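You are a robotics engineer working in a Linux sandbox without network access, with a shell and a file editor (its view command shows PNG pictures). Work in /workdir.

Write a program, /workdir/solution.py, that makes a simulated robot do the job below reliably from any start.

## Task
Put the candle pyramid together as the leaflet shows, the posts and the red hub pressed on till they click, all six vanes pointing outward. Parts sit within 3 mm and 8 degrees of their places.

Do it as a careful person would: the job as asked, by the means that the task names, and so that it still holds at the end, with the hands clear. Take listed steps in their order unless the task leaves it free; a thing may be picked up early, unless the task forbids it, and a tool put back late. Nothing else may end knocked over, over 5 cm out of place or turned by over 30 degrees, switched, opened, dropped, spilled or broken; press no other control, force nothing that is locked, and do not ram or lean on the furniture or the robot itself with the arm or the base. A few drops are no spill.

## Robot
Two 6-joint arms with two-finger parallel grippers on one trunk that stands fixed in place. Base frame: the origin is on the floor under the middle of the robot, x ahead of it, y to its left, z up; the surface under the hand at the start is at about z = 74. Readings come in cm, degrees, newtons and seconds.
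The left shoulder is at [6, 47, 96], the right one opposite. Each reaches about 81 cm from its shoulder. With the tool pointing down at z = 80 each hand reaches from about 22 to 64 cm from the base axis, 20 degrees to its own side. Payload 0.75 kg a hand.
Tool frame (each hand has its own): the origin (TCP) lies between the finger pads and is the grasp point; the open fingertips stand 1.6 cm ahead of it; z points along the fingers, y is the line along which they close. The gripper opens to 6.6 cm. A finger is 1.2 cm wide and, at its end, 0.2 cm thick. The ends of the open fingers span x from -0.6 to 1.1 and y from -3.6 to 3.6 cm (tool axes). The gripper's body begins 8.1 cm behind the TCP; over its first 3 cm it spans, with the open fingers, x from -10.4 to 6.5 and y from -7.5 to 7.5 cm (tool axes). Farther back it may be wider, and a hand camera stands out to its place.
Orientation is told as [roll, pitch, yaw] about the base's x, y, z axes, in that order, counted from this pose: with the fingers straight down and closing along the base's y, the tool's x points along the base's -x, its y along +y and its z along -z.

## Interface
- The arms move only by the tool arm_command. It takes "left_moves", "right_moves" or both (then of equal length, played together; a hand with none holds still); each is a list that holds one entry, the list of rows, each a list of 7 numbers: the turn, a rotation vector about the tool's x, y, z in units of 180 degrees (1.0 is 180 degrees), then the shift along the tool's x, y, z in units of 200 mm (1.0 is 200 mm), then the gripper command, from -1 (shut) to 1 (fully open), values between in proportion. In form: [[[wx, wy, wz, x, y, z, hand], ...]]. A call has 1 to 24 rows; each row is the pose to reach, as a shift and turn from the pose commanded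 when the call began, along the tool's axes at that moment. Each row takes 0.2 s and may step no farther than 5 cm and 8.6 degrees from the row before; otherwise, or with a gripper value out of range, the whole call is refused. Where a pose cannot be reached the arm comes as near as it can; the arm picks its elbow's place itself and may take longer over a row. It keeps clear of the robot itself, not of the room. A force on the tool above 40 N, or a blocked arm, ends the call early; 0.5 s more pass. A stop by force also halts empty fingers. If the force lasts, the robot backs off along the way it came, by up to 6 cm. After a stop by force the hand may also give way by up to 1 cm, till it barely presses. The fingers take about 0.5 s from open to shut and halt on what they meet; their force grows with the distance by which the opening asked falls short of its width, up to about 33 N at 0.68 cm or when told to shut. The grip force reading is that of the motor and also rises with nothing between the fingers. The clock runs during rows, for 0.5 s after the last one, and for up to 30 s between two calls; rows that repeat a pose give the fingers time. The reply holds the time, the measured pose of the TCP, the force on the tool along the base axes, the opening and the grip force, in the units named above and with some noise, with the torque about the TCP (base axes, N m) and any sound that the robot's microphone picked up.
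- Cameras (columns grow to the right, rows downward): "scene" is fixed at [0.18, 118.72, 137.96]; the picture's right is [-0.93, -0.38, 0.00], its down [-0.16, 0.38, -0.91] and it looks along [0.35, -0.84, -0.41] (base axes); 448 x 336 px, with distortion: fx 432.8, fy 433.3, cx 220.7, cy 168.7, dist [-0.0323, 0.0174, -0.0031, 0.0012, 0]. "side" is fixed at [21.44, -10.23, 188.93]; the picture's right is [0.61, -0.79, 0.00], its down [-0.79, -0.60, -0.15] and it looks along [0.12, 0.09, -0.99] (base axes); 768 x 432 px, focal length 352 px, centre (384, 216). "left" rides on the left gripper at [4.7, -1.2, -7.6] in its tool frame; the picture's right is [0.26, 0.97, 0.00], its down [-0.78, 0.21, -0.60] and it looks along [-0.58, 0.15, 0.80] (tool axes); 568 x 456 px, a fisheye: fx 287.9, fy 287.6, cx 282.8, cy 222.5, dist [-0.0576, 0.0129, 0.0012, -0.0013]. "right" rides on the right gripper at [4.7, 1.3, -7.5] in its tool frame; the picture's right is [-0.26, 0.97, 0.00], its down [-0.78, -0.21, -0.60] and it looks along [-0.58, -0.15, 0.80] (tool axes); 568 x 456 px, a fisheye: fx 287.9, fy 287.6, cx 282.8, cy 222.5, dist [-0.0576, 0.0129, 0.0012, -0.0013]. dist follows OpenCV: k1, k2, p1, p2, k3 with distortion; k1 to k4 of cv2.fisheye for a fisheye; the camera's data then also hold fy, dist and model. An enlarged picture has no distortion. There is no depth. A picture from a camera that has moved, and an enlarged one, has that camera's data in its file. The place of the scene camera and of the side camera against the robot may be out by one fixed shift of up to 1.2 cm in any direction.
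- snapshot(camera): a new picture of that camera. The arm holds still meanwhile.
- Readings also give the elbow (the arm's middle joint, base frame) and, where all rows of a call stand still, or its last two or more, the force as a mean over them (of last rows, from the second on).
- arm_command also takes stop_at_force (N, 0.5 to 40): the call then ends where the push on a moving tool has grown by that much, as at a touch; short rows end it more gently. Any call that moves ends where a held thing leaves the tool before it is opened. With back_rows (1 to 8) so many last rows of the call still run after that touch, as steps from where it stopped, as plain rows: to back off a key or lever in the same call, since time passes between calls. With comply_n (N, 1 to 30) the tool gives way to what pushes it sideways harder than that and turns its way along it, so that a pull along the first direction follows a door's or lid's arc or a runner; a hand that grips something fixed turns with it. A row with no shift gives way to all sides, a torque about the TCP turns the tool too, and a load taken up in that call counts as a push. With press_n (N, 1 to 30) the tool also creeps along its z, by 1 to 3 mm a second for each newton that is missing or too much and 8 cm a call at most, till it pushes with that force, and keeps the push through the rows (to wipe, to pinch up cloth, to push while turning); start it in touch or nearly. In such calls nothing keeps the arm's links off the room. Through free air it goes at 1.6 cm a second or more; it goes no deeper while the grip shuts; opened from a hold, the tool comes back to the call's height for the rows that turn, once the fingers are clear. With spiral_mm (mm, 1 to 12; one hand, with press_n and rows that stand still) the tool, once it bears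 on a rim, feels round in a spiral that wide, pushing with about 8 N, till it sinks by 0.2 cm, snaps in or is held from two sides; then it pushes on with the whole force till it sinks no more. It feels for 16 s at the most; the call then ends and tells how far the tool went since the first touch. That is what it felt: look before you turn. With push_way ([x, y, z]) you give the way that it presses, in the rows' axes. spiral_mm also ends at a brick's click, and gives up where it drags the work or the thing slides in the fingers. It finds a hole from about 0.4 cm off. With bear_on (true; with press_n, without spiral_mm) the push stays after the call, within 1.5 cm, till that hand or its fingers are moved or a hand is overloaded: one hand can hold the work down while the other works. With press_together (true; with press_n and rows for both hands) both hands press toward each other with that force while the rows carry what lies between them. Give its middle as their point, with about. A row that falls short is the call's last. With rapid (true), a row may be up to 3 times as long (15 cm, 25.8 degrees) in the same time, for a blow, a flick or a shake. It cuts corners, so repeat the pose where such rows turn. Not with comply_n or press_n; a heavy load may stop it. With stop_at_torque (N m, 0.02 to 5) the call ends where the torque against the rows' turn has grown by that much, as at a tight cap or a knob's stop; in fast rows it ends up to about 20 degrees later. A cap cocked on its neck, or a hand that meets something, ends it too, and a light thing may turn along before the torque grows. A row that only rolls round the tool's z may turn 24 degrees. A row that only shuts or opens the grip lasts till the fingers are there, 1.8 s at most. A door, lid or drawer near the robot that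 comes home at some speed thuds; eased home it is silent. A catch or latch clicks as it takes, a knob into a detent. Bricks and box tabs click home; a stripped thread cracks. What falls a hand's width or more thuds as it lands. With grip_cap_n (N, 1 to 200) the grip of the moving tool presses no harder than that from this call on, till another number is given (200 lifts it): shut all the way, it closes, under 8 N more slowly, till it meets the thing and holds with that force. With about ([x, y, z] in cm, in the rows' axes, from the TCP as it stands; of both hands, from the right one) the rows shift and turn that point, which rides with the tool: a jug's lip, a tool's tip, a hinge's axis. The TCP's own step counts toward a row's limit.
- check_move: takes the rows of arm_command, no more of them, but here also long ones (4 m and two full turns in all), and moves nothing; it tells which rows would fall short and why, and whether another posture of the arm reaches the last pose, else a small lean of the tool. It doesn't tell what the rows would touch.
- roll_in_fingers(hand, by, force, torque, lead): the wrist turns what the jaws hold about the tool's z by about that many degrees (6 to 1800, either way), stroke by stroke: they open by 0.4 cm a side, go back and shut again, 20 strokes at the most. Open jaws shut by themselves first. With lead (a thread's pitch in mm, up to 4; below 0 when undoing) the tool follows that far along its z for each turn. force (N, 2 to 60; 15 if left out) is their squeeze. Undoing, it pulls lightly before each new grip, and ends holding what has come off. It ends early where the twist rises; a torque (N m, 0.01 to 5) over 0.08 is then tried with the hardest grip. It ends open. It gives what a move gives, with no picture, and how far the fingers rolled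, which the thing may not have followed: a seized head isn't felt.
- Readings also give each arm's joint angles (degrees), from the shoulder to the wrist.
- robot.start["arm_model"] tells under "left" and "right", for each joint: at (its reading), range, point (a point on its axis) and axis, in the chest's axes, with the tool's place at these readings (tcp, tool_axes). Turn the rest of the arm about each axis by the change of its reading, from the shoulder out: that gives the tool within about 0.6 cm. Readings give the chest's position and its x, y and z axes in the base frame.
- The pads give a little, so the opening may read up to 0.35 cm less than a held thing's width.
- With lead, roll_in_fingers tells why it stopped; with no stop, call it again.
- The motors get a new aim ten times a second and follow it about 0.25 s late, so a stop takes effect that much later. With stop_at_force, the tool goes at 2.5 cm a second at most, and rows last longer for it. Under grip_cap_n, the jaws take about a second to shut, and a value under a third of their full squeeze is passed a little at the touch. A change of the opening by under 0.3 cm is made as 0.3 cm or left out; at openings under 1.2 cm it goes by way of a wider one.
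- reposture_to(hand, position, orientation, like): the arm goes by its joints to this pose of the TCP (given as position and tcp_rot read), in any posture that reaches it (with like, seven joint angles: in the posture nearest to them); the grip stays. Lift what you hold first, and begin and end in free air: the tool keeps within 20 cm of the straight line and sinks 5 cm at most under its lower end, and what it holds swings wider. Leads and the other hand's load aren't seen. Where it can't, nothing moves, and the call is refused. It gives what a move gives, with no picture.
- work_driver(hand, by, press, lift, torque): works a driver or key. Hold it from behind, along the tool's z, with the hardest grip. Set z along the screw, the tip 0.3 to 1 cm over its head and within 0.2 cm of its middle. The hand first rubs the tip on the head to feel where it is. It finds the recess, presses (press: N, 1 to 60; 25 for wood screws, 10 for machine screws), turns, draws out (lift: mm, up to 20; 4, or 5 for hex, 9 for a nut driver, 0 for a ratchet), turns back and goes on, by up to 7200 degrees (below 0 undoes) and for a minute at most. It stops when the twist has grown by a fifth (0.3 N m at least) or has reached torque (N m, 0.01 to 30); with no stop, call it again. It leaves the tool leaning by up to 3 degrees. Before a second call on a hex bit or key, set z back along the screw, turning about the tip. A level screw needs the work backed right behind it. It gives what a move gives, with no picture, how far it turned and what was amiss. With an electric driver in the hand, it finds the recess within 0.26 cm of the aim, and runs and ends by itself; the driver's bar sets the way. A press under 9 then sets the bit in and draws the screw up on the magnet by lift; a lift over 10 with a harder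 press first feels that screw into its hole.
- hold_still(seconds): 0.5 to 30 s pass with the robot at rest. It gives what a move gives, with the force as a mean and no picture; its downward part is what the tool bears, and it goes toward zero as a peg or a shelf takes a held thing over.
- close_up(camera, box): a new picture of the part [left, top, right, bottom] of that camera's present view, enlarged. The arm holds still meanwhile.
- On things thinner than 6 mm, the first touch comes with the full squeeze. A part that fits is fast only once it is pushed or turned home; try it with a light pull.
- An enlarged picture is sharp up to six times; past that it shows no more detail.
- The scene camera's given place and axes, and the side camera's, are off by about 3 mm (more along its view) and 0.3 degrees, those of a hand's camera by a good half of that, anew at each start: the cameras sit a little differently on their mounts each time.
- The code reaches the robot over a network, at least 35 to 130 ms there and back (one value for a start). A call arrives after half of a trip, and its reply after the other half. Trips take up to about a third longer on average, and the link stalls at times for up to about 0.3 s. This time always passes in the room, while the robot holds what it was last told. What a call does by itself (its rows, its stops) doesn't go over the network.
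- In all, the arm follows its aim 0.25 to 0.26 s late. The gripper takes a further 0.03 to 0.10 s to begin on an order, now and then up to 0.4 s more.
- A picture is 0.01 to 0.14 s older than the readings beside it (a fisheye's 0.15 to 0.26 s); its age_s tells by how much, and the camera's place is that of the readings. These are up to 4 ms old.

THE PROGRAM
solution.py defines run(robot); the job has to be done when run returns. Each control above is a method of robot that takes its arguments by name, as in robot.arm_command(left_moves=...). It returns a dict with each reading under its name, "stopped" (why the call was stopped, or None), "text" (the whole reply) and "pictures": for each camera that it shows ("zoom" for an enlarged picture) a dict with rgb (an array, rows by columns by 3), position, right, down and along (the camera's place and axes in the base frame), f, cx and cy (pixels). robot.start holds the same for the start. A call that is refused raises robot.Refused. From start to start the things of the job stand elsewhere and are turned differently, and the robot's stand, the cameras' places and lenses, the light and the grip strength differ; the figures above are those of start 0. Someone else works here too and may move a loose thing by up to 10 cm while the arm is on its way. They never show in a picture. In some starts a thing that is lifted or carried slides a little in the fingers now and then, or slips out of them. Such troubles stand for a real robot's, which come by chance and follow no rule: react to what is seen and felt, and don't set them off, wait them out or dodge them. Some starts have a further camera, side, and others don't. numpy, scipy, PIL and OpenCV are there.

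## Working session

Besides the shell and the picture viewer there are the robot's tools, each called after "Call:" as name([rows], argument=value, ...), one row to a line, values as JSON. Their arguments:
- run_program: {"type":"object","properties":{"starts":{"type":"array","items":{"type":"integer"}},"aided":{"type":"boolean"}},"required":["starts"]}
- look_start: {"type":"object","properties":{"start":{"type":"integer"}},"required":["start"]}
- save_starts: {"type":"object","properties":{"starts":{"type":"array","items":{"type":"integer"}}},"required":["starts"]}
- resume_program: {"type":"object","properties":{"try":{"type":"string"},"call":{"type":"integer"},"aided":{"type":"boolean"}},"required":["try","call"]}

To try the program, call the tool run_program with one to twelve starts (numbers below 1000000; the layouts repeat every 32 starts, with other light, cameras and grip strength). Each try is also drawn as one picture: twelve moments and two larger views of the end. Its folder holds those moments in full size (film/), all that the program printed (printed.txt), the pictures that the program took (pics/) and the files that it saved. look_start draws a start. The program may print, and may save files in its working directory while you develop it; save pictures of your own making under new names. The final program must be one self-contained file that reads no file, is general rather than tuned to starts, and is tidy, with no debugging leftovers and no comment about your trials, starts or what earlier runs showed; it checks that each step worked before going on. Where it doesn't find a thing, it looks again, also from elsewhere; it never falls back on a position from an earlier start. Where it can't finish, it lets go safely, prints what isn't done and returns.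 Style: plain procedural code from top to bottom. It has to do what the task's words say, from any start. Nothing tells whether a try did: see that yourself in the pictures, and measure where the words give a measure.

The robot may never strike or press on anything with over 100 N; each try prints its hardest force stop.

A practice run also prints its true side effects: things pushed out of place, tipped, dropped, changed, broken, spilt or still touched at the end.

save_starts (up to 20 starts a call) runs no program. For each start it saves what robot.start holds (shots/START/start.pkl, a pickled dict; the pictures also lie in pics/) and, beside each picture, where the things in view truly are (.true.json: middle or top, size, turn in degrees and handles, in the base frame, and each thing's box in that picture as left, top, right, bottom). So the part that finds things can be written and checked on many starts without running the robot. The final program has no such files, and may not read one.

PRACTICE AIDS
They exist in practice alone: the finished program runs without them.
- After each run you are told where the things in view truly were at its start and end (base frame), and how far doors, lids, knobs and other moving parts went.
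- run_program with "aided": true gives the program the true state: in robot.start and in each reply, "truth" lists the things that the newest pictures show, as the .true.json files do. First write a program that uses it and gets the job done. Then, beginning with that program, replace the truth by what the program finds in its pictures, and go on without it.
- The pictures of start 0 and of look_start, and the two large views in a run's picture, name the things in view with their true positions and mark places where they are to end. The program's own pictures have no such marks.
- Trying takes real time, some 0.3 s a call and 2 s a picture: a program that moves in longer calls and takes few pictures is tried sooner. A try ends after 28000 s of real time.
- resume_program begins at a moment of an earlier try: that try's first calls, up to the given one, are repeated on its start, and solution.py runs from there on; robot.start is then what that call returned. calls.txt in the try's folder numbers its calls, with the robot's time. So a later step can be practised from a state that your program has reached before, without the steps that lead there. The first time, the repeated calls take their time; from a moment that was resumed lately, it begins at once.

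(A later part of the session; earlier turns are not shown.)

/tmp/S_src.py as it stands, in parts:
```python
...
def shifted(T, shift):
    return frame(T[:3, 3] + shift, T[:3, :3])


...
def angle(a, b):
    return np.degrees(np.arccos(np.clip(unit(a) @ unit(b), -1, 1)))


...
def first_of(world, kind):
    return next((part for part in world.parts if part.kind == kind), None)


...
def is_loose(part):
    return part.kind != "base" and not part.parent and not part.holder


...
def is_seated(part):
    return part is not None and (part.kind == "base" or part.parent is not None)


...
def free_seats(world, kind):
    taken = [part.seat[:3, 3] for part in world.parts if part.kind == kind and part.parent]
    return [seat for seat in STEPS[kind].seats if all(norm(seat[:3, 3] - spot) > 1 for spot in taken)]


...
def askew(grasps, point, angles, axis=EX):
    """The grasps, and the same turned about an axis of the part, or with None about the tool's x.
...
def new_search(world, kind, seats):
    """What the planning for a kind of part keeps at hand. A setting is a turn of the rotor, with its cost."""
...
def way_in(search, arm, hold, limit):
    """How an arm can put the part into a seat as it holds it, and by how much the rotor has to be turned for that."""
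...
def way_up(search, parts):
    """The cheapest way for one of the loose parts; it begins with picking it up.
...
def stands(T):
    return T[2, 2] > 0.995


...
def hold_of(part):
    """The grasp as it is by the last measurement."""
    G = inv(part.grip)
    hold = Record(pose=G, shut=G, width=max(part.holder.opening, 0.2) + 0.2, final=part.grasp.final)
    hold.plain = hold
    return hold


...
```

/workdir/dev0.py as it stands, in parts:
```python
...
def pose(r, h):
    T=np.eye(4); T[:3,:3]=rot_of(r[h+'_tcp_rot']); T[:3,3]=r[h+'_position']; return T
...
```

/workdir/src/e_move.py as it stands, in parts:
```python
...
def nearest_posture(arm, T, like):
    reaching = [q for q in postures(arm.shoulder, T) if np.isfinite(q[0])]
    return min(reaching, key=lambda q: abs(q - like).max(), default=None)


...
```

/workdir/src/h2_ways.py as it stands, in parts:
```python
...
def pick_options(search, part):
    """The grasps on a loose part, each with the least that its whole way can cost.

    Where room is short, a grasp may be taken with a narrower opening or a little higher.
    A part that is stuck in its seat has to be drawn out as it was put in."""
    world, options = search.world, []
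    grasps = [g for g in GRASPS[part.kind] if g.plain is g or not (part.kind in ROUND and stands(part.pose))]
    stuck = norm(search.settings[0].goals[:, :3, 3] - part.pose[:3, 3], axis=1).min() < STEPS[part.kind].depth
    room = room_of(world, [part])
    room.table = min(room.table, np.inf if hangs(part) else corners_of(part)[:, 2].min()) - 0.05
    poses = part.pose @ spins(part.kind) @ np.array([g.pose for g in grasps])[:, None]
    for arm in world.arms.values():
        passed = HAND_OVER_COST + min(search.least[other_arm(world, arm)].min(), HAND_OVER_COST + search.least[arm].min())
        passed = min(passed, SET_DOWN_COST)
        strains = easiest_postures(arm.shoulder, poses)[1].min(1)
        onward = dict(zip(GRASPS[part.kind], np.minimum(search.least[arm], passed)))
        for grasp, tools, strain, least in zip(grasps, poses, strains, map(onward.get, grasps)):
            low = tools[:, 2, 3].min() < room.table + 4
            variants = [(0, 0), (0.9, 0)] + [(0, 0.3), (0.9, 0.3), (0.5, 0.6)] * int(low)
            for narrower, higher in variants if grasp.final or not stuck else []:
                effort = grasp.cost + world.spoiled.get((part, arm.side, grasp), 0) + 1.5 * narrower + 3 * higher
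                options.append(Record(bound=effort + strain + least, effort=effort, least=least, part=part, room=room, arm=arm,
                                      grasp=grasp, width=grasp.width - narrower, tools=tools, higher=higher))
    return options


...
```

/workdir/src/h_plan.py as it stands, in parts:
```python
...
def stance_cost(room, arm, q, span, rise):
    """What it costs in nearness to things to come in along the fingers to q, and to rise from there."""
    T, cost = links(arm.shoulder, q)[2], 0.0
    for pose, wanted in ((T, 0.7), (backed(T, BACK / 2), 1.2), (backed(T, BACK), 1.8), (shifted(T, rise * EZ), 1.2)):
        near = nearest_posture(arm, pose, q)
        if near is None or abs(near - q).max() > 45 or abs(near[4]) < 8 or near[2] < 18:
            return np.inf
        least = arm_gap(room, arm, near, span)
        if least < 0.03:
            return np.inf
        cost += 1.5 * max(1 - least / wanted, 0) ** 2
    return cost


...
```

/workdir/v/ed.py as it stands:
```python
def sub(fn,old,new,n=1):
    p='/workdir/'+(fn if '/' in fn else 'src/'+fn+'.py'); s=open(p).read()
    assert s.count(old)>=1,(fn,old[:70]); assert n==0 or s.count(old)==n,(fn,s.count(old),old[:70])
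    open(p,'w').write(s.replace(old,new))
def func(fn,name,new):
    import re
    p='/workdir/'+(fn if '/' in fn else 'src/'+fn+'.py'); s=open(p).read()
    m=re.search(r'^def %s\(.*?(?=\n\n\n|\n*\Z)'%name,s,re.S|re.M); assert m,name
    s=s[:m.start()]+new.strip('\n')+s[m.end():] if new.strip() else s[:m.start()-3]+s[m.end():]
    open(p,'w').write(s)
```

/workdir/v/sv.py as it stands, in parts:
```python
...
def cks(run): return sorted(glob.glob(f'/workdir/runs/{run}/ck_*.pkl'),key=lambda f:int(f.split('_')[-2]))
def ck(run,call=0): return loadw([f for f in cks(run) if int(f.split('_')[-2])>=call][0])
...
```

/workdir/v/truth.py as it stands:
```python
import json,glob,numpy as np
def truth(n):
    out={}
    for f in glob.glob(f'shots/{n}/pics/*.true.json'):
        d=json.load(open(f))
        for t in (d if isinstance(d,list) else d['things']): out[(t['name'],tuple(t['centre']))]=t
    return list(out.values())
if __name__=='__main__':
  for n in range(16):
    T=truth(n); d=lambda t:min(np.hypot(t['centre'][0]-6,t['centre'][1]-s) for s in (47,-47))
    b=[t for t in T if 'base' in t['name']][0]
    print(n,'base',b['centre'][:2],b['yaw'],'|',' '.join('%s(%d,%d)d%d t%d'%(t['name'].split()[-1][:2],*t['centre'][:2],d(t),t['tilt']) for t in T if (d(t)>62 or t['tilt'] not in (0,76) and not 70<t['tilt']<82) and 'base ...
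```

```bash
cd /workdir && v/L 051_start78 560 660 | cut -c1-175 | grep -v "fit \|settle\|shut" | head -44; echo; v/L 051_start79 500 545 | cut -c1-175 | grep -v "fit \|settle\|shut" | head -40
```

```text
[571 904s] swing hub -60 True (44s)
[572 904s] next_way == vane cost 7.0 place by 90 tilt 28 (0s)
[581 920s] swing hub 90 True (34s)
[582 920s] next_way == vane cost 10.5 pass by 0 w0.2 (2s)
[597 955s] hand_over vane True open [0.08, 2.47] clicks 4 (54s)
[598 955s] next_way == vane cost 7.1 pass by 0 w1.2 (0s)
[608 975s] hand_over vane True open [1.67, 1.1] clicks 4 (33s)
[609 975s] next_way == vane cost 3.4 place by 0 tilt 29 (0s)
[616 993s]   d146 seat vane 2 0.74/293 [ 22. -29. 199.] [ 0.9 -0.5 -0.7]
[616 993s] place vane False open [6.57, 1.06] clicks 4 (38s)
[617 993s] next_way == vane cost 3.7 place by 0 tilt 29 (0s)
[622 1003s]   d149 seat vane 2 0.76/259 [-34. -29. 155.] [0.2 0.3 0.3]
[622 1003s] place vane False open [6.57, 1.06] clicks 4 (18s)
[623 1003s] next_way == vane cost 5.5 place by 0 tilt 29 (0s)
[628 1012s]   d152 seat vane 2 0.75/324 [  4.  -3. 392.] [ 2.3 -1.6  0.4]
[628 1012s] place vane False open [6.57, 1.06] clicks 4 (16s)
[629 1012s] next_way == vane cost 6.4 place by 0 tilt 29 (0s)
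[634 1022s]   d155 seat vane 2 0.70/244 [ -4. -14. 127.] [ 1.2 -0.1 -0.4]
[634 1022s] place vane False open [6.57, 1.06] clicks 4 (22s)
[635 1022s] next_way == vane cost 7.7 place by 0 tilt 29 (0s)
[640 1031s]   d158 seat vane 2 0.70/311 [  4.  -7. 285.] [ 1.5 -0.6  0.5]
[640 1031s] place vane False open [6.57, 1.06] clicks 4 (21s)
[646 1047s] set_down True (21s)
[656 1067s] take_stock True views 4  (2s)
[656 1067s] look_for_lost parts 25 (36s)
[656 1067s] next_way == vane cost 5.0 pick by 0 right tilt 47 w0.2/0.2 at [ 38. -40.] (3s)

[510 846s] hand_over vane True open [1.1, 1.68] clicks 4 (58s)
[511 846s] next_way == vane cost 2.1 place by 0 tilt 30 (0s)
[518 858s]   d124 seat vane 2 0.80/275 [ 11. -18. 238.] [-1.1 -0.2 -1.3]
[518 858s] place vane False open [1.07, 6.61] clicks 4 (21s)
[519 858s] next_way == vane cost 3.3 place by 0 tilt 30 (0s)
[524 867s]   d127 seat vane 2 0.81/267 [ -3.  -6. 150.] [-1.1  0.7  0.3]
[524 867s] place vane False open [1.07, 6.61] clicks 4 (15s)
[525 867s] next_way == vane cost 4.1 place by -30 tilt 30 (0s)
[525 867s] swing hub -30 False (0s)
[526 867s] next_way == vane cost 6.1 place by -30 tilt 30 (0s)
[526 867s] swing hub -30 False (0s)
[527 867s] next_way == vane cost 8.1 place by -30 tilt 30 (0s)
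[527 867s] swing hub -30 False (1s)
[528 867s] next_way == vane cost 10.1 place by -30 tilt 30 (1s)
[528 867s] swing hub -30 False (0s)
[529 867s] next_way == vane cost 10.8 pass by 0 w0.2 (1s)
[539 890s] hand_over vane True open [2.49, 0.09] clicks 4 (33s)
[540 890s] next_way == vane cost 7.2 pass by 0 w1.2 (0s)
```

```bash
cd /workdir && cat > /tmp/t.py <<'E'
from sv import *
for run,cs in (('051_start78',(608,616,622,628)),('051_start79',(510,518,524))):
  for c in cs:
    W=ck(run,c); p=[p for p in W.parts if p.holder][0]; a=p.holder; W.spoiled={}
    s=new_search(W,'vane',free_seats(W,'vane')); w=way_in(s,a,hold_of(p),99)
    print(run,c,a.side,a.q.round(),'way',round(w.cost,1),w.by,w.stance.q.round(),nearest_posture(a,shifted(w.stance.pose,2.2*EZ),w.stance.q).round(),nearest_posture(a,shifted(w.stance.pose,3.5*EZ),w.stance.q))
E
./py /tmp/t.py; grep -h -A8 "next_way == vane.*pick by 0.* w1.[69]/1.2 " runs/0{39,40,42,51}*/log.txt | grep "next_way.*pick\|shut\|follow\|STOP" | cut -c1-110 | awk '/next_way/{printf "\n%s %s %s %s %s %s %s",$12,$13,$14,$15,$16,$17,$18} !/next_way/{printf " | %s %s %s",$3,$4,$5}' | head -60
```

```text
051_start78 608 right [ 32.  17. 111.  53.  56.  42.] way 3.3 0 [ 44.  51.  32.  12.  70. 156.] [ 44.  53.  22.  12.  77. 157.] None
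051_start78 616 right [ 45.  52.  24.  10.  75. 158.] way 2.9 0 [ 45.  51.  31.  10.  71. 157.] [ 45.  55.  19.  10.  79. 158.] None
051_start78 622 right [ 45.  53.  24.  11.  76. 157.] way 3.5 0 [ 45.  51.  31.  10.  72. 157.] [ 45.  55.  19.  10.  79. 158.] None
051_start78 628 right [ 45.  52.  22.  11.  77. 158.] way 3.5 0 [ 45.  51.  30.  11.  72. 156.] [ 45.  55.  18.  10.  80. 158.] None
051_start79 510 left [ -59.   42.   72.  -44.   41. -130.] way 2.0 0 [-60.  49.  34.  25.  80. -58.] [-60.  51.  25.  25.  85. -55.] None
051_start79 518 left [-60.  53.  22.  25.  87. -54.] way 2.4 -30 [-54.  35.  59.  14.  58. -27.] [-54.  35.  56.  13.  62. -25.] [-54.29  35.04  52.94  12.89  64.24 -24.86]
051_start79 524 left [-60.  55.  20.  25.  89. -55.] way 2.1 -30 [-55.  35.  59.  14.  58. -27.] [-55.  35.  55.  14.  62. -26.] [-54.53  35.05  52.5   13.53  64.69 -24.98]

tilt 42 w1.9/1.2 at [ 57. -19.] | shut 200 1.08
tilt 33 w1.9/1.2 at [ 53. -30.] | shut 200 1.09
tilt 19 w1.9/1.2 at [ 51. -23.] | shut 200 1.09
tilt 15 w1.9/1.2 at [ 51. -33.] | shut 200 1.08
tilt 22 w1.6/1.2 at [ 57. -46.] | shut 200 1.09
tilt 31 w1.9/1.2 at [ 49. -41.] | shut 200 1.08
tilt 24 w1.9/1.2 at [ 55. -18.] | shut 200 1.07
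tilt 34 w1.9/1.2 at [ 54. -25.] | shut 200 1.09
tilt 35 w1.6/1.2 at [ 50. -22.] | shut 200 1.09
tilt 41 w1.9/1.2 at [ 46. -13.] | shut 200 1.09
tilt 51 w1.9/1.2 at [ 69. -31.] | arm_command STOP=stopped in | follow: stopped in
tilt 43 w1.9/1.2 at [ 61. -25.] | shut 200 1.11
tilt 51 w1.9/1.2 at [ 69. -31.]
tilt 51 w1.9/1.2 at [ 69. -31.]
tilt 37 w1.9/1.2 at [ 69. -31.] | arm_command STOP=stopped in | follow: stopped in
tilt 47 w0.2/0.2 at [ 68. -42.]
tilt 51 w1.9/1.2 at [ 69. -31.]
tilt 37 w1.9/1.2 at [ 69. -31.] | arm_command STOP=stopped in | follow: stopped in
tilt 51 w1.9/1.2 at [ 69. -31.]
tilt 37 w1.9/1.2 at [ 69. -31.]
tilt 53 w1.9/1.2 at [ 68. -31.]
tilt 38 w1.9/1.2 at [ 68. -31.]
tilt 54 w1.6/1.2 at [ 68. -31.]
tilt 54 w1.6/1.2 at [ 68. -31.]
tilt 51 w1.9/1.2 at [ 69. -31.] | arm_command STOP=stopped in | follow: stopped in
tilt 52 w1.9/1.2 at [ 69. -31.]
tilt 38 w1.9/1.2 at [ 69. -31.]
tilt 37 w1.9/1.2 at [ 69. -31.]
tilt 52 w1.9/1.2 at [ 69. -31.]
tilt 38 w1.9/1.2 at [ 69. -31.]
tilt 26 w3.6/3.2 at [ 52. -34.] | shut 200 3.18
tilt 54 w1.9/1.2 at [ 69. -31.]
tilt 55 w1.9/1.2 at [ 69. -31.]
tilt 36 w4.2/4.2 at [ 70. -19.]
tilt 28 w1.9/1.2 at [ 52. -40.] | shut 200 1.09
tilt 19 w1.6/1.2 at [ 57. -46.] | shut 200 1.09
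tilt 24 w1.9/1.2 at [ 55. -18.] | shut 200 1.06
tilt 33 w1.9/1.2 at [ 54. -25.] | shut 200 1.08
tilt 36 w1.6/1.2 at [ 50. -22.] | shut 200 1.08
tilt 41 w1.9/1.2 at [ 46. -13.] | shut 200 1.07
tilt 31 w1.9/1.2 at [ 49. -41.] | shut 200 1.1
tilt 34 w1.9/1.2 at [ 50. -25.] | shut 200 1.09
tilt 27 w1.9/1.2 at [ 43. -24.] | shut 200 1.1
tilt 28 w1.9/1.2 at [ 52. -40.] | shut 200 1.08
tilt 44 w1.9/1.2 at [ 54. -22.] | shut 200 1.1
tilt 17 w1.6/1.2 at [ 57. -46.] | shut 200 1.09
tilt 16 w1.6/1.2 at [ 58. -25.] | shut 200 1.25 | follow: fell short
tilt 41 w1.9/1.2 at [ 46. -13.] | shut 200 1.09
tilt 13 w1.9/1.2 at [ 52. -28.] | shut 200 1.09
tilt 23 w1.6/1.2 at [ 54. -44.] | shut 200 1.09
tilt 29 w1.9/1.2 at [ 54. -22.] | shut 200 1.09
tilt 9 w1.9/1.2 at [ 43. -21.] | shut 200 1.1
tilt 31 w1.9/1.2 at [ 45. -27.] | shut 200 1.09
tilt 41 w1.6/1.2 at [ 66. -30.] | shut 200 1.09
tilt 34 w1.6/1.2 at [ 64. -29.] | shut 200 1.22 | follow: fell short
tilt 44 w1.6/1.2 at [ 64. -29.] | shut 200 1.19 | arm_command STOP=stopped in | follow: stopped in
tilt 7 w1.9/1.2 at [ 52. -29.] | shut 200 1.08
tilt 36 w1.6/1.2 at [ 51. -24.] | shut 200 1.06
```

```bash
cd /workdir && v/L 051_start72 110 300 | cut -c1-175 | grep -v "fit \|settle\|amiss\|seat" | head -50; v/L 051_start72 380 416 | cut -c1-175 | grep -v "fit \|settle" | head -30; grep -n "def stands" -A3 src/*.py; grep -h "next_way == tree.*pick" runs/051*/log.txt | awk '{print $7,$10,$11,$13,$14,$16,$17}' | tr '\n' ';'
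```

```text
[110 202s] sits_well turntable True (3s)
[110 202s] place turntable True open [1.79, 6.6] clicks 0 (65s)
[110 202s] next_way == tree cost 0.8 pick by 0 left tilt 35 w2.3/2.3 at [27. -3.] (12s)
[120 229s]     shut 10 2.41 7.6
[121 231s] pick tree True open [2.41, 6.6] clicks 0 (40s)
[122 231s] next_way == tree cost 0.4 place by 0 tilt 37 (0s)
[142 257s] sits_well tree True (4s)
[142 257s] place tree True open [3.79, 6.6] clicks 0 (59s)
[142 257s] next_way == tree cost 14.9 pick by 0 left tilt 1 w2.3/2.3 at [21. 20.] (25s)
[149 284s]     shut 10 2.22 8.2
[150 286s] pick tree True open [2.22, 6.6] clicks 0 (35s)
[151 286s] next_way == tree NO WAY (3s)
[156 306s] set_down True (31s)
[166 325s] take_stock False views 4 leaf wide wide long wide long tree tree post post post crow hub vane vane vane? vane vane vane cand cand cand (2s)
[196 374s] take_stock False views 16 leaf wide wide long wide long tree tree post post post crow hub vane vane vane? vane vane vane cand cand cand (7s)
[242 463s] take_stock True views 36  (2s)
[242 463s] look_for_lost parts 25 (262s)
[242 463s] next_way == tree cost 2.5 pick by 0 left tilt 40 w2.3/2.3 at [39. 33.] (1s)
[248 483s]     shut 10 2.26 8.0
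[249 486s] pick tree True open [2.26, 6.6] clicks 0 (22s)
[250 486s] next_way == tree cost 2.2 place by 0 tilt 54 (0s)
[273 522s] sits_well tree True (2s)
[273 522s] place tree True open [3.65, 6.6] clicks 0 (69s)
[273 522s] next_way == tree cost 15.7 pick by 0 left tilt 14 w2.3/2.3 at [23. 27.] (14s)
[280 546s]     shut 10 2.23 7.9
[281 548s] pick tree True open [2.22, 6.6] clicks 0 (30s)
[282 548s] next_way == tree NO WAY (4s)
[287 570s] set_down True (31s)
[296 588s] take_stock True views 4  (1s)
[296 588s] look_for_lost parts 25 (28s)
[296 588s] next_way == tree cost 3.8 pick by 0 left tilt 33 w2.3/2.3 at [43. 29.] (2s)
[380 738s]   d123 amiss post 0.77/395 0.84/129 [  1. -20.] h 67 lean 3.1
[383 743s]     push 5 [0. 0.] read [ -5.   7. -15.] [ 0.   0.1 -0.2  0.7  0.5  0.2] [ 0.8 -1.   8.5]
[384 744s]     push 8 [0. 0.] read [-20.  31. -24.] [-0.1 -0.1 -0.1  2.4  1.3 -0.1] [ 2.2 -2.9 11.9]
[385 746s]     push 11 [0. 0.] read [-43.  53. -28.] [-0.3 -0.5  0.2  4.8  1.8 -0.1] [ 3.8 -5.3 14.2]
[386 748s]     push 14 [0. 0.] read [-58.  66. -45.] [-0.5 -0.5  0.   6.3  2.5 -0.1] [ 0.5 -2.6 17.7]
[387 749s]     push 17 [0. 0.] read [-71.  84. -63.] [-0.5 -0.4 -0.2  7.3  3.6 -0.2] [-2.5  0.  19.9]
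[388 751s]     push 20 [0. 0.] read [-81. 102. -88.] [-0.5 -0.3 -0.3  8.1  4.2 -0.2] [ 3.  -5.7 22.2]
[389 752s]     arm_command STOP=stopped in row 5 (left hand): the held thing left the tool; the commanded pose is now the measured one []
[389 752s]     push 23 [0. 0.] read [-258.  385. -767.] [-0.   3.4  2.6 10.6  7.  -0.3] [ 1.4 -1.8  4.7]
[391 756s]     push 0 [0. 0.] read [-5.  5. -2.] [ 0.  -0.  -0.1  0.4  0.4 -0. ] [-2.6  2.8  0.8]
[392 758s]     push 5 [0. 0.] read [ -46.   75. -161.] [ 0.   0.9  0.4  2.3  1.1 -0.6] [-0.8  1.2  1.9]
[393 759s]     push 8 [0. 0.] read [ -49.   99. -190.] [-0.1  1.   0.3  4.5  1.3 -0.6] [ 1.1 -2.   6.6]
[394 761s]     push 11 [0. 0.] read [ -55.  110. -190.] [-0.3  0.9  0.1  6.   1.9 -0.3] [ 1.9 -3.9  8.7]
[395 762s]     push 14 [0. 0.] read [ -65.  124. -190.] [-0.3  0.8  0.1  6.7  2.4 -0.2] [ 4.6 -6.2 10.8]
[396 764s]     push 17 [0. 0.] read [ -77.  148. -192.] [-0.3  0.5  0.3  7.6  3.1 -0.2] [ 0.7 -2.  14.8]
[397 768s]     push 0 [0. 0.] read [ 18.  30. -25.] [ 0.3  0.3 -0.3  0.9  0.6 -0.6] [-3.2  4.3 -0.1]
[400 772s]   d124 amiss post 0.77/402 0.88/143 [  4. -29.] h 19 lean 0.5
[400 772s] sits_well post True (2s)
[400 772s] place post True open [1.7, 6.58] clicks 0 (129s)
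[409 789s]     shut 200 1.66 27.1
[410 791s]     push 5 [0. 0.] read [ 2. -8. -5.] [ 0.  -0.   0.2 -0.3 -0.1  0. ] [ 3.8  3.1 10.6]
[411 792s]     push 8 [0. 0.] read [  4. -35.  -8.] [ 0.  -0.1  0.2 -1.   0.3  0. ] [ 0.8  1.  12.8]
[412 794s]     arm_command STOP=None ['heard: snap']
[412 794s]     push 11 [0. 0.] read [ -3. -46. -19.] [ 0.2 -0.1  0.4 -1.8  0.4  0.1] [ 3.1  4.4 14.3]
[413 796s]     push 0 [0. 0.] read [ 26. -40.  -8.] [-0.3  0.1 -0.1 -0.4  0.4 -0.1] [-3.3 -3.6 -2.4]
[415 800s] press_again missing 0 (37s)
[415 800s] next_way == post cost 3.3 pick by 0 left tilt 45 w1.6/1.6 at [30. 26.] (2s)
src/i2_find.py:85:def stands(T):
src/i2_find.py-86-    return T[2, 2] > 0.995
src/i2_find.py-87-
src/i2_find.py-88-
0.8 0 right 65 w2.3/2.3 [25. -4.];0.9 0 right 32 w2.3/2.3 [27. 12.];2.1 0 left 45 w2.3/2.3 [25. 5.];0.8 0 left 63 w2.3/2.3 [32. 27.];1.3 0 left 45 w2.3/2.3 [63. 13.];19.3 0 right 55 w1.7/1.7 [65. -1.];1.1 0 right 64 w2.3/2.3 [25. 0.];1.1 0 left 44 w2.3/2.3 [37. 22.];1.7 0 right 45 w2.3/2.3 [24. 10.];0.7 0 left 65 w2.3/2.3 [40. 40.];1.7 0 left 45 w2.3/2.3 [57. 5.];3.5 0 left 65 w2.3/2.3 [28. 33.];0.8 0 left 35 w2.3/2.3 [27. -3.];14.9 0 left 1 w2.3/2.3 [21. 20.];2.5 0 left 40 w2.3/2.3 [39. 33.];15.7 0 left 14 w2.3/2.3 [23. 27.];3.8 0 left 33 w2.3/2.3 [43. 29.];0.5 0 right 65 w2.3/2.3 [31. 9.];1.2 0 left 65 w2.3/2.3 [37. 21.];3.6 60 left 46 w2.3/2.3 [43. 33.];1.1 0 left 46 w2.3/2.3 [43. 33.];0.9 0 right 55 w2.3/2.3 [24. -5.];1.2 0 right 21 w2.3/2.3 [24. -6.];1.1 0 left 36 w2.3/2.3 [25. 35.];9.8 120 left 24 w2.3/2.3 [26. 30.];6.3 0 left 24 w2.3/2.3 [26. 30.];7.0 0 left 25 w2.3/2.3 [26. 30.];0.3 0 left 65 w2.3/2.3 [38. -0.];1.8 0 left 45 w2.3/2.3 [35. 30.];3.2 60 left 45 w2.3/2.3 [36. 39.];0.7 0 left 45 w2.3/2.3 [36. 39.];0.9 0 right 34 w2.3/2.3 [32. 7.];0.9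 0 left 34 w2.3/2.3 [39. 28.];5.5 90 left 45 w2.3/2.3 [24. 19.];2.6 0 left 45 w2.3/2.3 [24. 19.];0.6 0 left 65 w2.3/2.3 [41. 41.];3.1 0 left 44 w2.3/2.3 [29. 26.];3.2 0 left 56 w2.3/2.3 [41. 34.];0.7 0 right 35 w2.3/2.3 [30. 11.];0.9 0 left 34 w2.3/2.3 [48. 22.];4.1 90 left 36 w2.3/2.3 [29. 41.];1.1 0 left 36 w2.3/2.3 [29. 41.];0.4 0 right 64 w2.3/2.3 [30. 6.];2.5 0 right 44 w2.3/2.3 [30. 20.];3.7 60 left 45 w2.3/2.3 [44. 24.];1.2 0 left 45 w2.3/2.3 [44. 24.];
```

```bash
cd /workdir && cat > /tmp/e.py <<'E'
from ed import *
sub('h_plan','''        cost += 1.5 * max(1 - least / wanted, 0) ** 2
''','''        cost += 1.5 * max(1 - least / wanted, 0) ** 2 + (max(33 - near[2], 0) / 6) ** 2
''')
sub('h_plan','''"""What it costs in nearness to things to come in along the fingers to q, and to rise from there."""''','''"""What it costs in nearness to things and to full stretch to come in along the fingers to q, and to rise from there."""''')
sub('h2_ways','''            low = tools[:, 2, 3].min() < room.table + 4
''','''            low, jams = tools[:, 2, 3].min() < room.table + 4, stands(part.pose) and grasp.plain is not grasp
''')
sub('h2_ways','''+ 1.5 * narrower + 3 * higher
''','''+ 1.5 * narrower + 3 * higher + 9 * jams
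''')
sub('h2_ways','''    A part that is stuck in its seat has to be drawn out as it was put in."""''','''    A part that is stuck in its seat has to be drawn out as it was put in; one in a rack may jam if it is taken askew."""''')
E
./py /tmp/e.py; cat > /tmp/t.py <<'E'
from sv import *
from multiprocessing import Pool
def job(run):
    out=[]
    Ws=[w for w in map(loadw,cks(run)) if is_seated(first_of(w,'hub')) and not any(p.holder for p in w.parts)]
    if not Ws: return out
    W=Ws[0]; W.spoiled={}
    for p in W.parts:
        if p.kind=='vane' and is_loose(p) and p.pose[2,2]>0.97:
            t=time.time(); w=way_up(new_search(W,'vane',free_seats(W,'vane')),[p])
            out.append('%s %s %.3f cost %.1f w%.1f/%.1f tilt %d'%(run[-3:],p.pose[:2,3].round(),p.pose[2,2],w.cost,w.grasp.width,w.grasp.plain.width,angle(w.stance.pose[:3,2],-EZ)) if w.cost<99 else '%s %s NO'%(run,p.pose[:2,3].round()))
    return out
if __name__=='__main__':
    runs=[r.split('/')[-1] for r in sorted(glob.glob('/workdir/runs/051_*')+glob.glob('/workdir/runs/042_*'))]
    for o in Pool(5).map(job,runs):
        for l in o: print(l)
E
./py /tmp/t.py
```

```text
t65 [ 52. -19.] 1.000 cost 1.7 w1.2/1.2 tilt 16
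t67 [ 57. -44.] 1.000 cost 1.9 w1.2/1.2 tilt 16
t69 [ 52. -14.] 1.000 cost 3.0 w1.2/1.2 tilt 46
t69 [ 59. -29.] 1.000 cost 3.1 w1.2/1.2 tilt 46
t69 [ 45. -14.] 1.000 cost 3.3 w1.2/1.2 tilt 46
t73 [ 50. -29.] 0.999 cost 1.4 w1.2/1.2 tilt 32
t85 [ 45. -20.] 1.000 cost 2.2 w1.2/1.2 tilt 16
t86 [ 51. -25.] 0.999 cost 1.6 w1.2/1.2 tilt 2
t86 [ 44. -25.] 1.000 cost 1.8 w1.2/1.2 tilt 1
t86 [ 58. -25.] 0.999 cost 2.2 w1.2/1.2 tilt 17
100 [ 47. -24.] 1.000 cost 1.0 w1.2/1.2 tilt 1
100 [ 40. -39.] 0.999 cost 1.2 w1.2/1.2 tilt 2
105 [ 50. -29.] 0.999 cost 2.9 w1.2/1.2 tilt 46
t70 [ 47. -25.] 1.000 cost 1.1 w1.2/1.2 tilt 1
t70 [ 40. -25.] 1.000 cost 1.9 w1.2/1.2 tilt 16
t71 [ 44. -19.] 0.999 cost 1.6 w1.2/1.2 tilt 16
t71 [ 51. -19.] 1.000 cost 1.6 w1.2/1.2 tilt 16
t71 [ 58. -19.] 0.999 cost 2.0 w1.2/1.2 tilt 16
t74 [ 66. -30.] 0.986 cost 4.3 w1.2/1.2 tilt 39
t74 [ 60. -19.] 1.000 cost 4.0 w1.2/1.2 tilt 31
t74 [ 52. -19.] 0.999 cost 3.1 w1.2/1.2 tilt 46
t76 [ 64. -29.] 0.999 cost 4.6 w1.2/1.2 tilt 31
t78 [ 51. -34.] 1.000 cost 2.7 w1.2/1.2 tilt 31
t78 [ 58. -34.] 1.000 cost 2.5 w1.2/1.2 tilt 31
```

```bash
cd /workdir; cat src/f_calib.py src/i_see.py src/i2_find.py
```

```text
# ---------------------------------------------------------------- calibration

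def calibrate(world, sightings, base):
    """Finds the joints' offsets, the cameras' seats and the table's height. Returns the base's pose."""
    arms = list(world.arms.values())

    def unpack(x):
        mounts = [nudged(a.given_mount, x[12 * k + 6:12 * k + 12], a.given_mount[:3, 3]) for k, a in enumerate(arms)]
        return [x[0:6], x[12:18]], mounts, frame(x[24:27], turn(x[27] * EZ))

    def misses(x):
        offsets, mounts, pose = unpack(x)
        rows = []
        for s in sightings:
            k = arms.index(s.arm)
            T = links(s.arm.shoulder, s.joints + offsets[k])[2] @ s.tail @ mounts[k] @ s.base
            rows.append(s.weight @ np.r_[turn_of(pose @ inv(T)), pose[:3, 3] - T[:3, 3]])
        return np.array(rows)

    spread_of = np.r_[np.tile([1.5, 0.4, 0.5, 3, 3, 4, 0.2, 0.2, 0.2, 0.15, 0.15, 0.15], 2), 50, 50, 0.3, 100]
    usual = np.r_[np.zeros(24), base[:2, 3], TABLE_HEIGHT + BASE_TOP, bearing_of(base[:3, 0])]
    x = np.r_[world.tuning, base[:3, 3], usual[27]]
    for _ in range(3):
        miss = misses(x)
        J = np.stack([(misses(x + 0.01 * e) - miss) / 0.01 for e in np.eye(28)], -1)
        trust = 1 / (1 + (miss ** 2).sum(1) / max(30, 4 * np.median((miss ** 2).sum(1))))
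        H = np.einsum("s,sik,sil->kl", trust, J, J) + np.diag(spread_of ** -2.0)
        x = x - np.linalg.solve(H, np.einsum("s,sik,si->k", trust, J, miss) + (x - usual) / spread_of ** 2)
    world.tuning = x[:24]
    offsets, mounts, base = unpack(x)
    world.table = base[2, 3] - BASE_TOP
    for arm, offset, mount in zip(arms, offsets, mounts):
        arm.offsets, arm.mount = offset, mount
        take_reading(arm, arm.reply)
    return base


def sighting(view, found):
    """What the calibration needs of a fit of the base."""
    scatter = inv(found.info / 4 + 1e-6 * np.eye(6)) + np.diag([0.06, 0.06, 0.06, 0.02, 0.02, 0.02]) ** 2
    tail = inv(links(view.arm.shoulder, view.joints)[2]) @ view.read
    return Record(arm=view.arm, joints=view.joints, tail=tail, base=inv(view.pose) @ found.pose,
                  weight=np.linalg.cholesky(inv(scatter)).T)


# ------------------------------------------------------- seeing known parts

SYMMETRY = {"base": 120, "turntable": 120, "crown": 120, "hub": 60}
ROUND = ("turntable", "tree", "post", "hub", "candle")
HOLD_SLACK = (3, 10, 3, 0.4, 0.15, 0.4)
# A seated vane's blade has play, so from near by its head alone tells how the hub stands.
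STEADY = {**SHAPES, "vane": shape([SHAPES["vane"].edges[SHAPES["vane"].edges[:, 0] < 1]], [], SHAPES["vane"].pieces)}


def blockers(world, views, shown):
    """The pieces of the hands and of other things that may hide the shown parts from the views."""
    things = [(hand_solid(round(arm.opening, 1)), arm.pose, 2 if any(v.arm is arm for v in views) else None)
              for arm in world.arms.values()]
    things += [(SOLIDS[p.kind], pose_of(p), None) for p in world.parts if p not in shown]
    target, pieces = corners_of(*shown), [np.zeros((0, SIDES + 4, 4))]
    for body, T, count in things:
        for view in views:
            box, pixels = project(view, target), project(view, apply(T, body.corners))
            if np.all(pixels.max(0) > box.min(0) - 20) and np.all(pixels.min(0) < box.max(0) + 20):
                pieces.append(body.planes[:count] @ inv(T))
                break
    return np.concatenate(pieces)


def corners_of(*parts):
    return np.vstack([apply(pose_of(part), SOLIDS[part.kind].corners) for part in parts])


def look_at(arm, *parts):
    return look(arm, corners_of(*parts), 25)


def best_spin(views, S, T, others, widest):
    """T turned about its z to where the holes, and whatever else is not round, fit best."""
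    radial = abs((S.edges[:, :2] * S.edges[:, 3:5]).sum(1)) > 0.02 * norm(S.edges[:, :2], axis=1)
    marks = shape([S.edges[radial]], [S.flanks[norm(S.flanks[:, :2], axis=1) > 1]], S.pieces)
    angles = np.arange(-widest, widest + 1, 10)
    tries = [fit(views, [guess(marks, T @ spin(a * EZ), (0.1, 0.1, 8, 0.03, 0.03, 0.03), ORIGIN, others, T[:3, :3])], (11, 4))
             for a in angles]
    return tries[np.argmax([(t.agree - 0.4).sum() - abs(a) / 60 for t, a in zip(tries, angles)])].pose


def guess_for(world, views, part, slack, shapes=STEADY):
    """A part in its believed pose, with those that stand on it."""
    standing = [p for p in world.parts if p.parent is part]
    S = joined(SHAPES["vane head" if hangs(part) else part.kind], *[placed(shapes[p.kind], p.seat) for p in standing])
    axes = part.holder.pose[:3, :3] if part.holder else np.eye(3)
    others = blockers(world, views, [part] + standing)
    return guess(S, pose_of(part), slack, MIDDLES[part.kind], others, axes, not is_loose(part))


def restarted(g, T):
    return Record(**{**vars(g), "pose": T, "expected": T})


def refit(world, views, part, slack, search=0.0, widest=0, shapes=STEADY):
    """Fits a part near its believed pose. It may lie as far off as search, and be turned about its z by widest."""
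    best = fit(views, [guess_for(world, views, part, slack, shapes)])
    if search:
        start = slide(views[0], best.shape, best.expected, search, best.others)
        if norm(apply(start, best.pivot) - apply(best.pose, best.pivot)) > 0.1:
            found = fit(views, [restarted(best, start)])
            best = found if found.score > best.score + 0.02 else best
        for twist in world.chance.normal(0, np.minimum(slack, [5, 5, 5, 0.3, 0.3, 0.3]), (8, 6)):
            if best.score < 0.4 and best.count > 20 and not widest:
                found = fit(views, [restarted(best, nudged(start, twist, apply(start, best.pivot)))])
                best = found if found.score > best.score + 0.12 else best
    if widest:
        widest = widest if riders(world, part) else min(widest, SYMMETRY[part.kind] // 2)
        start = best_spin(views, best.shape, best.pose if search else best.expected, best.others, widest)
        if norm(turn_of(inv(start) @ best.pose)) > 2:
            best = fit(views, [restarted(best, start)], (8, 5, 3, 2))
    best.sure = best.score > 0.25 and best.count > 20
    return best


def see_hold(world, arm, views):
    """Measures how the part lies in the fingers, where it may have swung round. Returns whether it was seen."""
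    best = refit(world, views, arm.load, HOLD_SLACK, 0.8)
    if best.score < 0.4:
        for swung in (15, -15, 30, -30, 45, -45, 60, -60, 75, -75, 90, -90):
            start = nudged(best.expected, np.r_[swung * arm.pose[:3, 1], ORIGIN], apply(arm.pose, 0.5 * EZ))
            found = fit(views, [restarted(best, start)])
            if found.score > max(best.score + 0.1, 0.4) and found.count > 40:
                best, found.sure = found, True
    if best.sure:
        arm.load.grip = inv(arm.pose) @ best.pose
    return best.sure


def believe(world, part, T):
    """Takes over a part's pose as seen; a seated part moves the base along."""
    if part.holder:
        part.grip = inv(part.holder.pose) @ T
    elif is_loose(part):
        part.pose = T
    else:
        base, old = first_of(world, "base"), pose_of(part)
        base.pose = shifted(base.pose, (T - old)[:3, 3] * [1, 1, 0])
        turn_in_mind(part, turn_of(inv(old) @ T)[2] * (part.kind in SYMMETRY))


def turn_in_mind(part, by):
    if part.kind == "base":
        part.pose = part.pose @ spin(by * EZ)
    else:
        part.seat = part.seat @ spin(by * EZ)


def motion_of(kind, old, new):
    """What takes a part from the old pose to the new, leaving out a round part's turn about its axis."""
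    R = align(old[:3, 2], new[:3, 2]) if kind in ROUND else new[:3, :3] @ old[:3, :3].T
    return frame(new[:3, 3] - R @ old[:3, 3], R)


# ------------------------------------------------------ finding parts on the table

CELL, LAYER = 0.3, 0.45
FIELD_CORNER, FIELD_SIZE = np.array([12.0, -72.0]), (20, 280, 450)
FIELD_PAINTS = range(7)


def leaning(*tilts):
    return [turn(tilt * EY) for tilt in tilts]


# How many to look for, the main paint, the ways in which it may lie, its turns about the vertical,
# and how far above the table it may rest.
LYING = {
    "leaflet": (1, "white", leaning(0), range(-30, 31, 3), [0]),
    "wide rack": (5, "rack", leaning(0), range(0, 180, 5), [0]),
    "long rack": (2, "rack", leaning(0), range(0, 180, 5), [0]),
    "turntable": (1, "white", leaning(0, 20, 107), range(0, 360, 15), [0.2, 2.4]),
    "tree": (3, "green", leaning(0, 80, 102), range(0, 360, 20), [0, 1.2, 2.4]),
    "post": (3, "wood", leaning(0, 10, 80, 90), range(0, 360, 8), [0.2, 2.4]),
    "crown": (1, "brown", leaning(0) + [turn(tilt * EY) @ turn(a * EZ) for tilt in (12, 165) for a in (0, 60)],
              range(0, 360, 10), [0, 2.4]),
    "hub": (1, "red", leaning(0, 20, 143, 180), range(0, 360, 30), [0, 2.4]),
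    "vane": (6, "wood", [R @ turn(roll * EX) for R in leaning(-13, 0, 13) for roll in range(-180, 180, 26)],
             range(0, 360, 12), [0, 0.9, 2.4]),
    "vane head": (1, "wood", leaning(90), range(0, 360, 12), [0]),
    "candle": (3, "red", leaning(0, 75, 90, 105), range(0, 360, 15), [0, 2.4]),
}
RACKS = ("wide rack", "long rack")
LEAST_SCORE = {"leaflet": 0.42, "wide rack": 0.35, "long rack": 0.35, "turntable": 0.42, "tree": 0.42, "post": 0.38,
               "crown": 0.55, "hub": 0.5, "vane": 0.54, "vane head": 0.5, "candle": 0.61}


def mask_fingers(view):
    for corners in finger_corners(view.opening):
        cv2.fillConvexPoly(view.blind, cv2.convexHull(project(view, apply(view.tool, corners)).astype(np.int32)), 1)


def paint_field(views, floor):
    """For each cell of the room over a floor, and each paint, how well the views agree that it has that paint."""
    sums = np.zeros(FIELD_SIZE + (8,), np.float32)
    for view in views:
        seen = 1 - cv2.resize(view.blind, None, fx=0.5, fy=0.5, interpolation=cv2.INTER_AREA).astype(np.float32)
        maps = np.stack([image * seen for image in paint_maps(view, FIELD_PAINTS)] + [seen], -1)
        to_pixels = np.array([[view.f, 0, view.centre[0] - 0.5], [0, view.f, view.centre[1] - 0.5], [0, 0, 2]]) @ view.pose[:3, :3].T
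        cells = np.stack(np.meshgrid(*map(np.arange, FIELD_SIZE[1:]), indexing="ij"), -1) * CELL + FIELD_CORNER
        local = np.dstack([cells, np.full(FIELD_SIZE[1:], floor)]) - view.pose[:3, 3]
        weight = (np.clip((75 - norm(local, axis=2)) / 30, 0, 1) * (local @ view.pose[:3, 2] > 10)).astype(np.float32)
        for k, layer in enumerate(sums):
            H = to_pixels @ np.column_stack([CELL * EY, CELL * EX, np.r_[FIELD_CORNER, floor + k * LAYER] - view.pose[:3, 3]])
            layer += weight[..., None] * cv2.warpPerspective(maps, H, FIELD_SIZE[:0:-1], flags=cv2.INTER_LINEAR | cv2.WARP_INVERSE_MAP)
    sums /= sums[..., 7:] + 0.3
    return np.moveaxis(sums, -1, 0)


def probes(kind, R, lift):
    """Points in and beside a part that rests in an attitude, with their paints and weights, and the part's pose."""
    T = frame(-R @ MIDDLES[kind], R)
    T = shifted(T, (lift - apply(T, SOLIDS[kind].corners)[:, 2].min()) * EZ)
    S, eye = placed(SHAPES[kind], T), 500 * EZ
    edges = S.edges[S.edges[:, 13] < 2]
    inner = np.vstack([np.c_[edges[:, :3] - 0.17 * (edges[:, 6:9] + edges[:, 9:12]), edges[:, 12]], S.flanks[:, [0, 1, 2, 8]]])
    rows = outline(S, eye)
    outer = np.c_[rows[:, :3] + 0.6 * unit(rows[:, 6:9] * [1, 1, 0]), rows[:, 9]][rows[:, 10] == 0]
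    outer = outer[~hidden(outer[:, :3] - 30 * EZ, eye, S.pieces)]
    groups = []
    for points, count, weight in ((inner, 40, 1), (outer, 24, -0.6)):
        points = points[(points[:, 2] < (FIELD_SIZE[0] - 1) * LAYER) & (points[:, 3] < len(FIELD_PAINTS))]
        points = points[np.unique((points[:, :3] / 0.4).round(), axis=0, return_index=True)[1]]
        if len(points):
            chosen = np.random.default_rng(0).permutation(np.linspace(0, len(points) - 1, count).astype(int))
            groups.append(np.c_[points[chosen], np.full(count, weight / count)])
    return np.vstack(groups), T


def mat_of(field):
    """The corners of the mat."""
    bare = cv2.morphologyEx((field[PAINTS.index("mat"), 0] > 0.5).astype(np.uint8), cv2.MORPH_OPEN, np.ones((9, 9)))
    cells = np.argwhere(bare)
    return FIELD_CORNER + CELL * np.array([cells.min(0), cells.max(0)])


def stands(T):
    return T[2, 2] > 0.995


def proposals(world, field, kind):
    """Poses in which a part would fill cells of its paint and have none beside it, the best first."""
    _, paint, attitudes, yaws, lifts = LYING[kind]
    likely = cv2.dilate(field[PAINTS.index(paint)].max(0), np.ones((3, 3)))
    for part in world.parts:
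        if is_loose(part) and not part.lost and LYING[part.kind][1] == paint:
            for corners in SOLIDS[part.kind].bodies:
                cells = (apply(part.pose, corners)[:, :2] - FIELD_CORNER) / CELL
                cv2.fillConvexPoly(likely, cv2.convexHull(cells[:, ::-1].round().astype(np.int32)), 0)
    seeds = np.argwhere(likely[::2, ::2] > 0.55) * 2
    places = FIELD_CORNER + CELL * seeds
    seeds = seeds[(places > world.mat[0] - 3).all(1) & (places < world.mat[1] + [20, 3]).all(1)]
    if kind == "vane head":
        seeds = seeds[abs(FIELD_CORNER[1] + CELL * seeds[:, 1:] - world.mat[:, 1]).min(1) < 2.5]
    strides, flat, found = np.array(field.strides) // field.itemsize, field.ravel("K"), []
    for R in attitudes:
        for lift in lifts:
            points, T = probes(kind, R, lift)
            usual = stands(R) and lift == lifts[0]
            for yaw in yaws[:1] if kind in ROUND and stands(R) else yaws:
                cells = (apply(spin(yaw * EZ), points[:, :3]) / [CELL, CELL, LAYER]).round().astype(int)
                offsets = np.c_[points[:, 3].astype(int), cells[:, [2, 0, 1]]] @ strides
                spots = seeds[flat.take(seeds @ strides[2:] + offsets[:8, None], mode="clip").mean(0) > 0.4]
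                scores = points[:, 4] @ flat.take(spots @ strides[2:] + offsets[:, None], mode="clip")
                for k in np.argsort(-scores)[:40 if usual else 12]:
                    found.append((scores[k] + 0.1 * usual, spots[k], yaw, T))
    found.sort(key=lambda entry: -entry[0])
    return np.array([frame([*(FIELD_CORNER + spot * CELL), world.table], turn(yaw * EZ)) @ T
                     for score, spot, yaw, T in found[:6000] if score > 0.25]).reshape(-1, 4, 4)


def overlaps(kind, T, parts):
    """Whether a part in this pose would reach deep into one of the parts."""
    cloud = apply(T, SOLIDS[kind].cloud).astype(np.float32)
    for part in parts:
        planes, local = SOLIDS[part.kind].planes, apply(inv(pose_of(part)), cloud[::3])
        if norm(local.mean(0)) < 35:
            depth = (planes[..., :3] @ local.T + planes[..., 3:]).max(1).min(0)
            if (depth < (0.4 if part.kind == kind else -0.2)).mean() > (0.03 if kind in RACKS and part.kind in RACKS else 0.35):
                return True
    return False


def best_fit(world, views, kind, starts, known):
    """The best fit of a part, from several starting poses, to the nearest views."""
    middle, spot = MIDDLES[kind], apply(starts[0], MIDDLES[kind])
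    views = [view for view in views if kind == "leaflet" or in_sight(view, project(view, spot))]
    views = sorted(views, key=lambda view: norm(view.pose[:3, 3] - spot))[:8]
    others = np.concatenate([np.zeros((0, SIDES + 4, 4))] + [SOLIDS[p.kind].planes @ inv(pose_of(p)) for p in known
                                                            if norm(pose_of(p)[:3, 3] - spot) < 16])
    slack = (10, 10, 10, 0.7, 0.7, 0.7) if kind in STEPS else (0.1, 0.1, 5, 1, 1, 0.05)

    def fitted(T):
        return fit(views, [guess(SHAPES[kind], T, slack, middle, others)], (12, 8, 5, 3, 2), most=250)

    fits = [fitted(T) for T in starts]
    best = max(fits, key=lambda g: g.score)
    if kind == "vane":
        fits.append(fitted(best.pose @ frame(2.36 * EZ) @ spin(180 * EX)))
    if kind in ("post", "candle", "crown") and best.pose[2, 2] ** 2 > 0.9:
        upright = probes(kind, np.eye(3), LYING[kind][4][0])[1]
        R = turn(bearing_of(best.pose[:3, 0]) * EZ)
        fits.append(fitted(frame([*apply(best.pose, middle)[:2], world.table], R) @ upright))
    return max(fits, key=lambda g: g.score + 0.03 * stands(g.pose))


def find(world, views, field, kind, count):
    """Fits of up to so many parts of a kind that are not among the known ones."""
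    known, least = [part for part in world.parts if not part.lost], LEAST_SCORE[kind]
    poses, middle = proposals(world, field, kind), MIDDLES[kind]
    marks = np.array([middle, middle + 3 * EZ] + [middle + 3 * EX] * (kind not in ROUND))
    found, tries = [], 2 * count + 6
    while len(poses) and tries and sum(g.score > least + 0.05 for g in found) < count:
        places = marks @ poses[:, :3, :3].transpose(0, 2, 1) + poses[:, None, :3, 3]
        near, starts = norm((places[:, 0] - places[0, 0])[:, :2], axis=1) < 2, []
        for k in [0, *np.flatnonzero(near & (poses[:, 2, 2] > 0.995))[:1], *np.flatnonzero(near)]:
            if len(starts) < 4 and all(norm(places[k] - places[j], axis=1).max() > 1.6 for j in starts):
                starts.append(k)
        starts, poses = poses[starts], poses[~near]
        if not overlaps(kind, starts[0], known):
            best, tries = best_fit(world, views, kind, starts, known), tries - 1
            if best.score > least and best.views > 2 and not overlaps(kind, best.pose, known):
                found.append(best)
                known.append(new_part(kind, best.pose))
    return sorted(found, key=lambda g: -g.score)[:count]


def new_part(kind, pose):
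    return Record(kind=kind, pose=pose, parent=None, holder=None, lost=False, pressed=0, failures=0)
```

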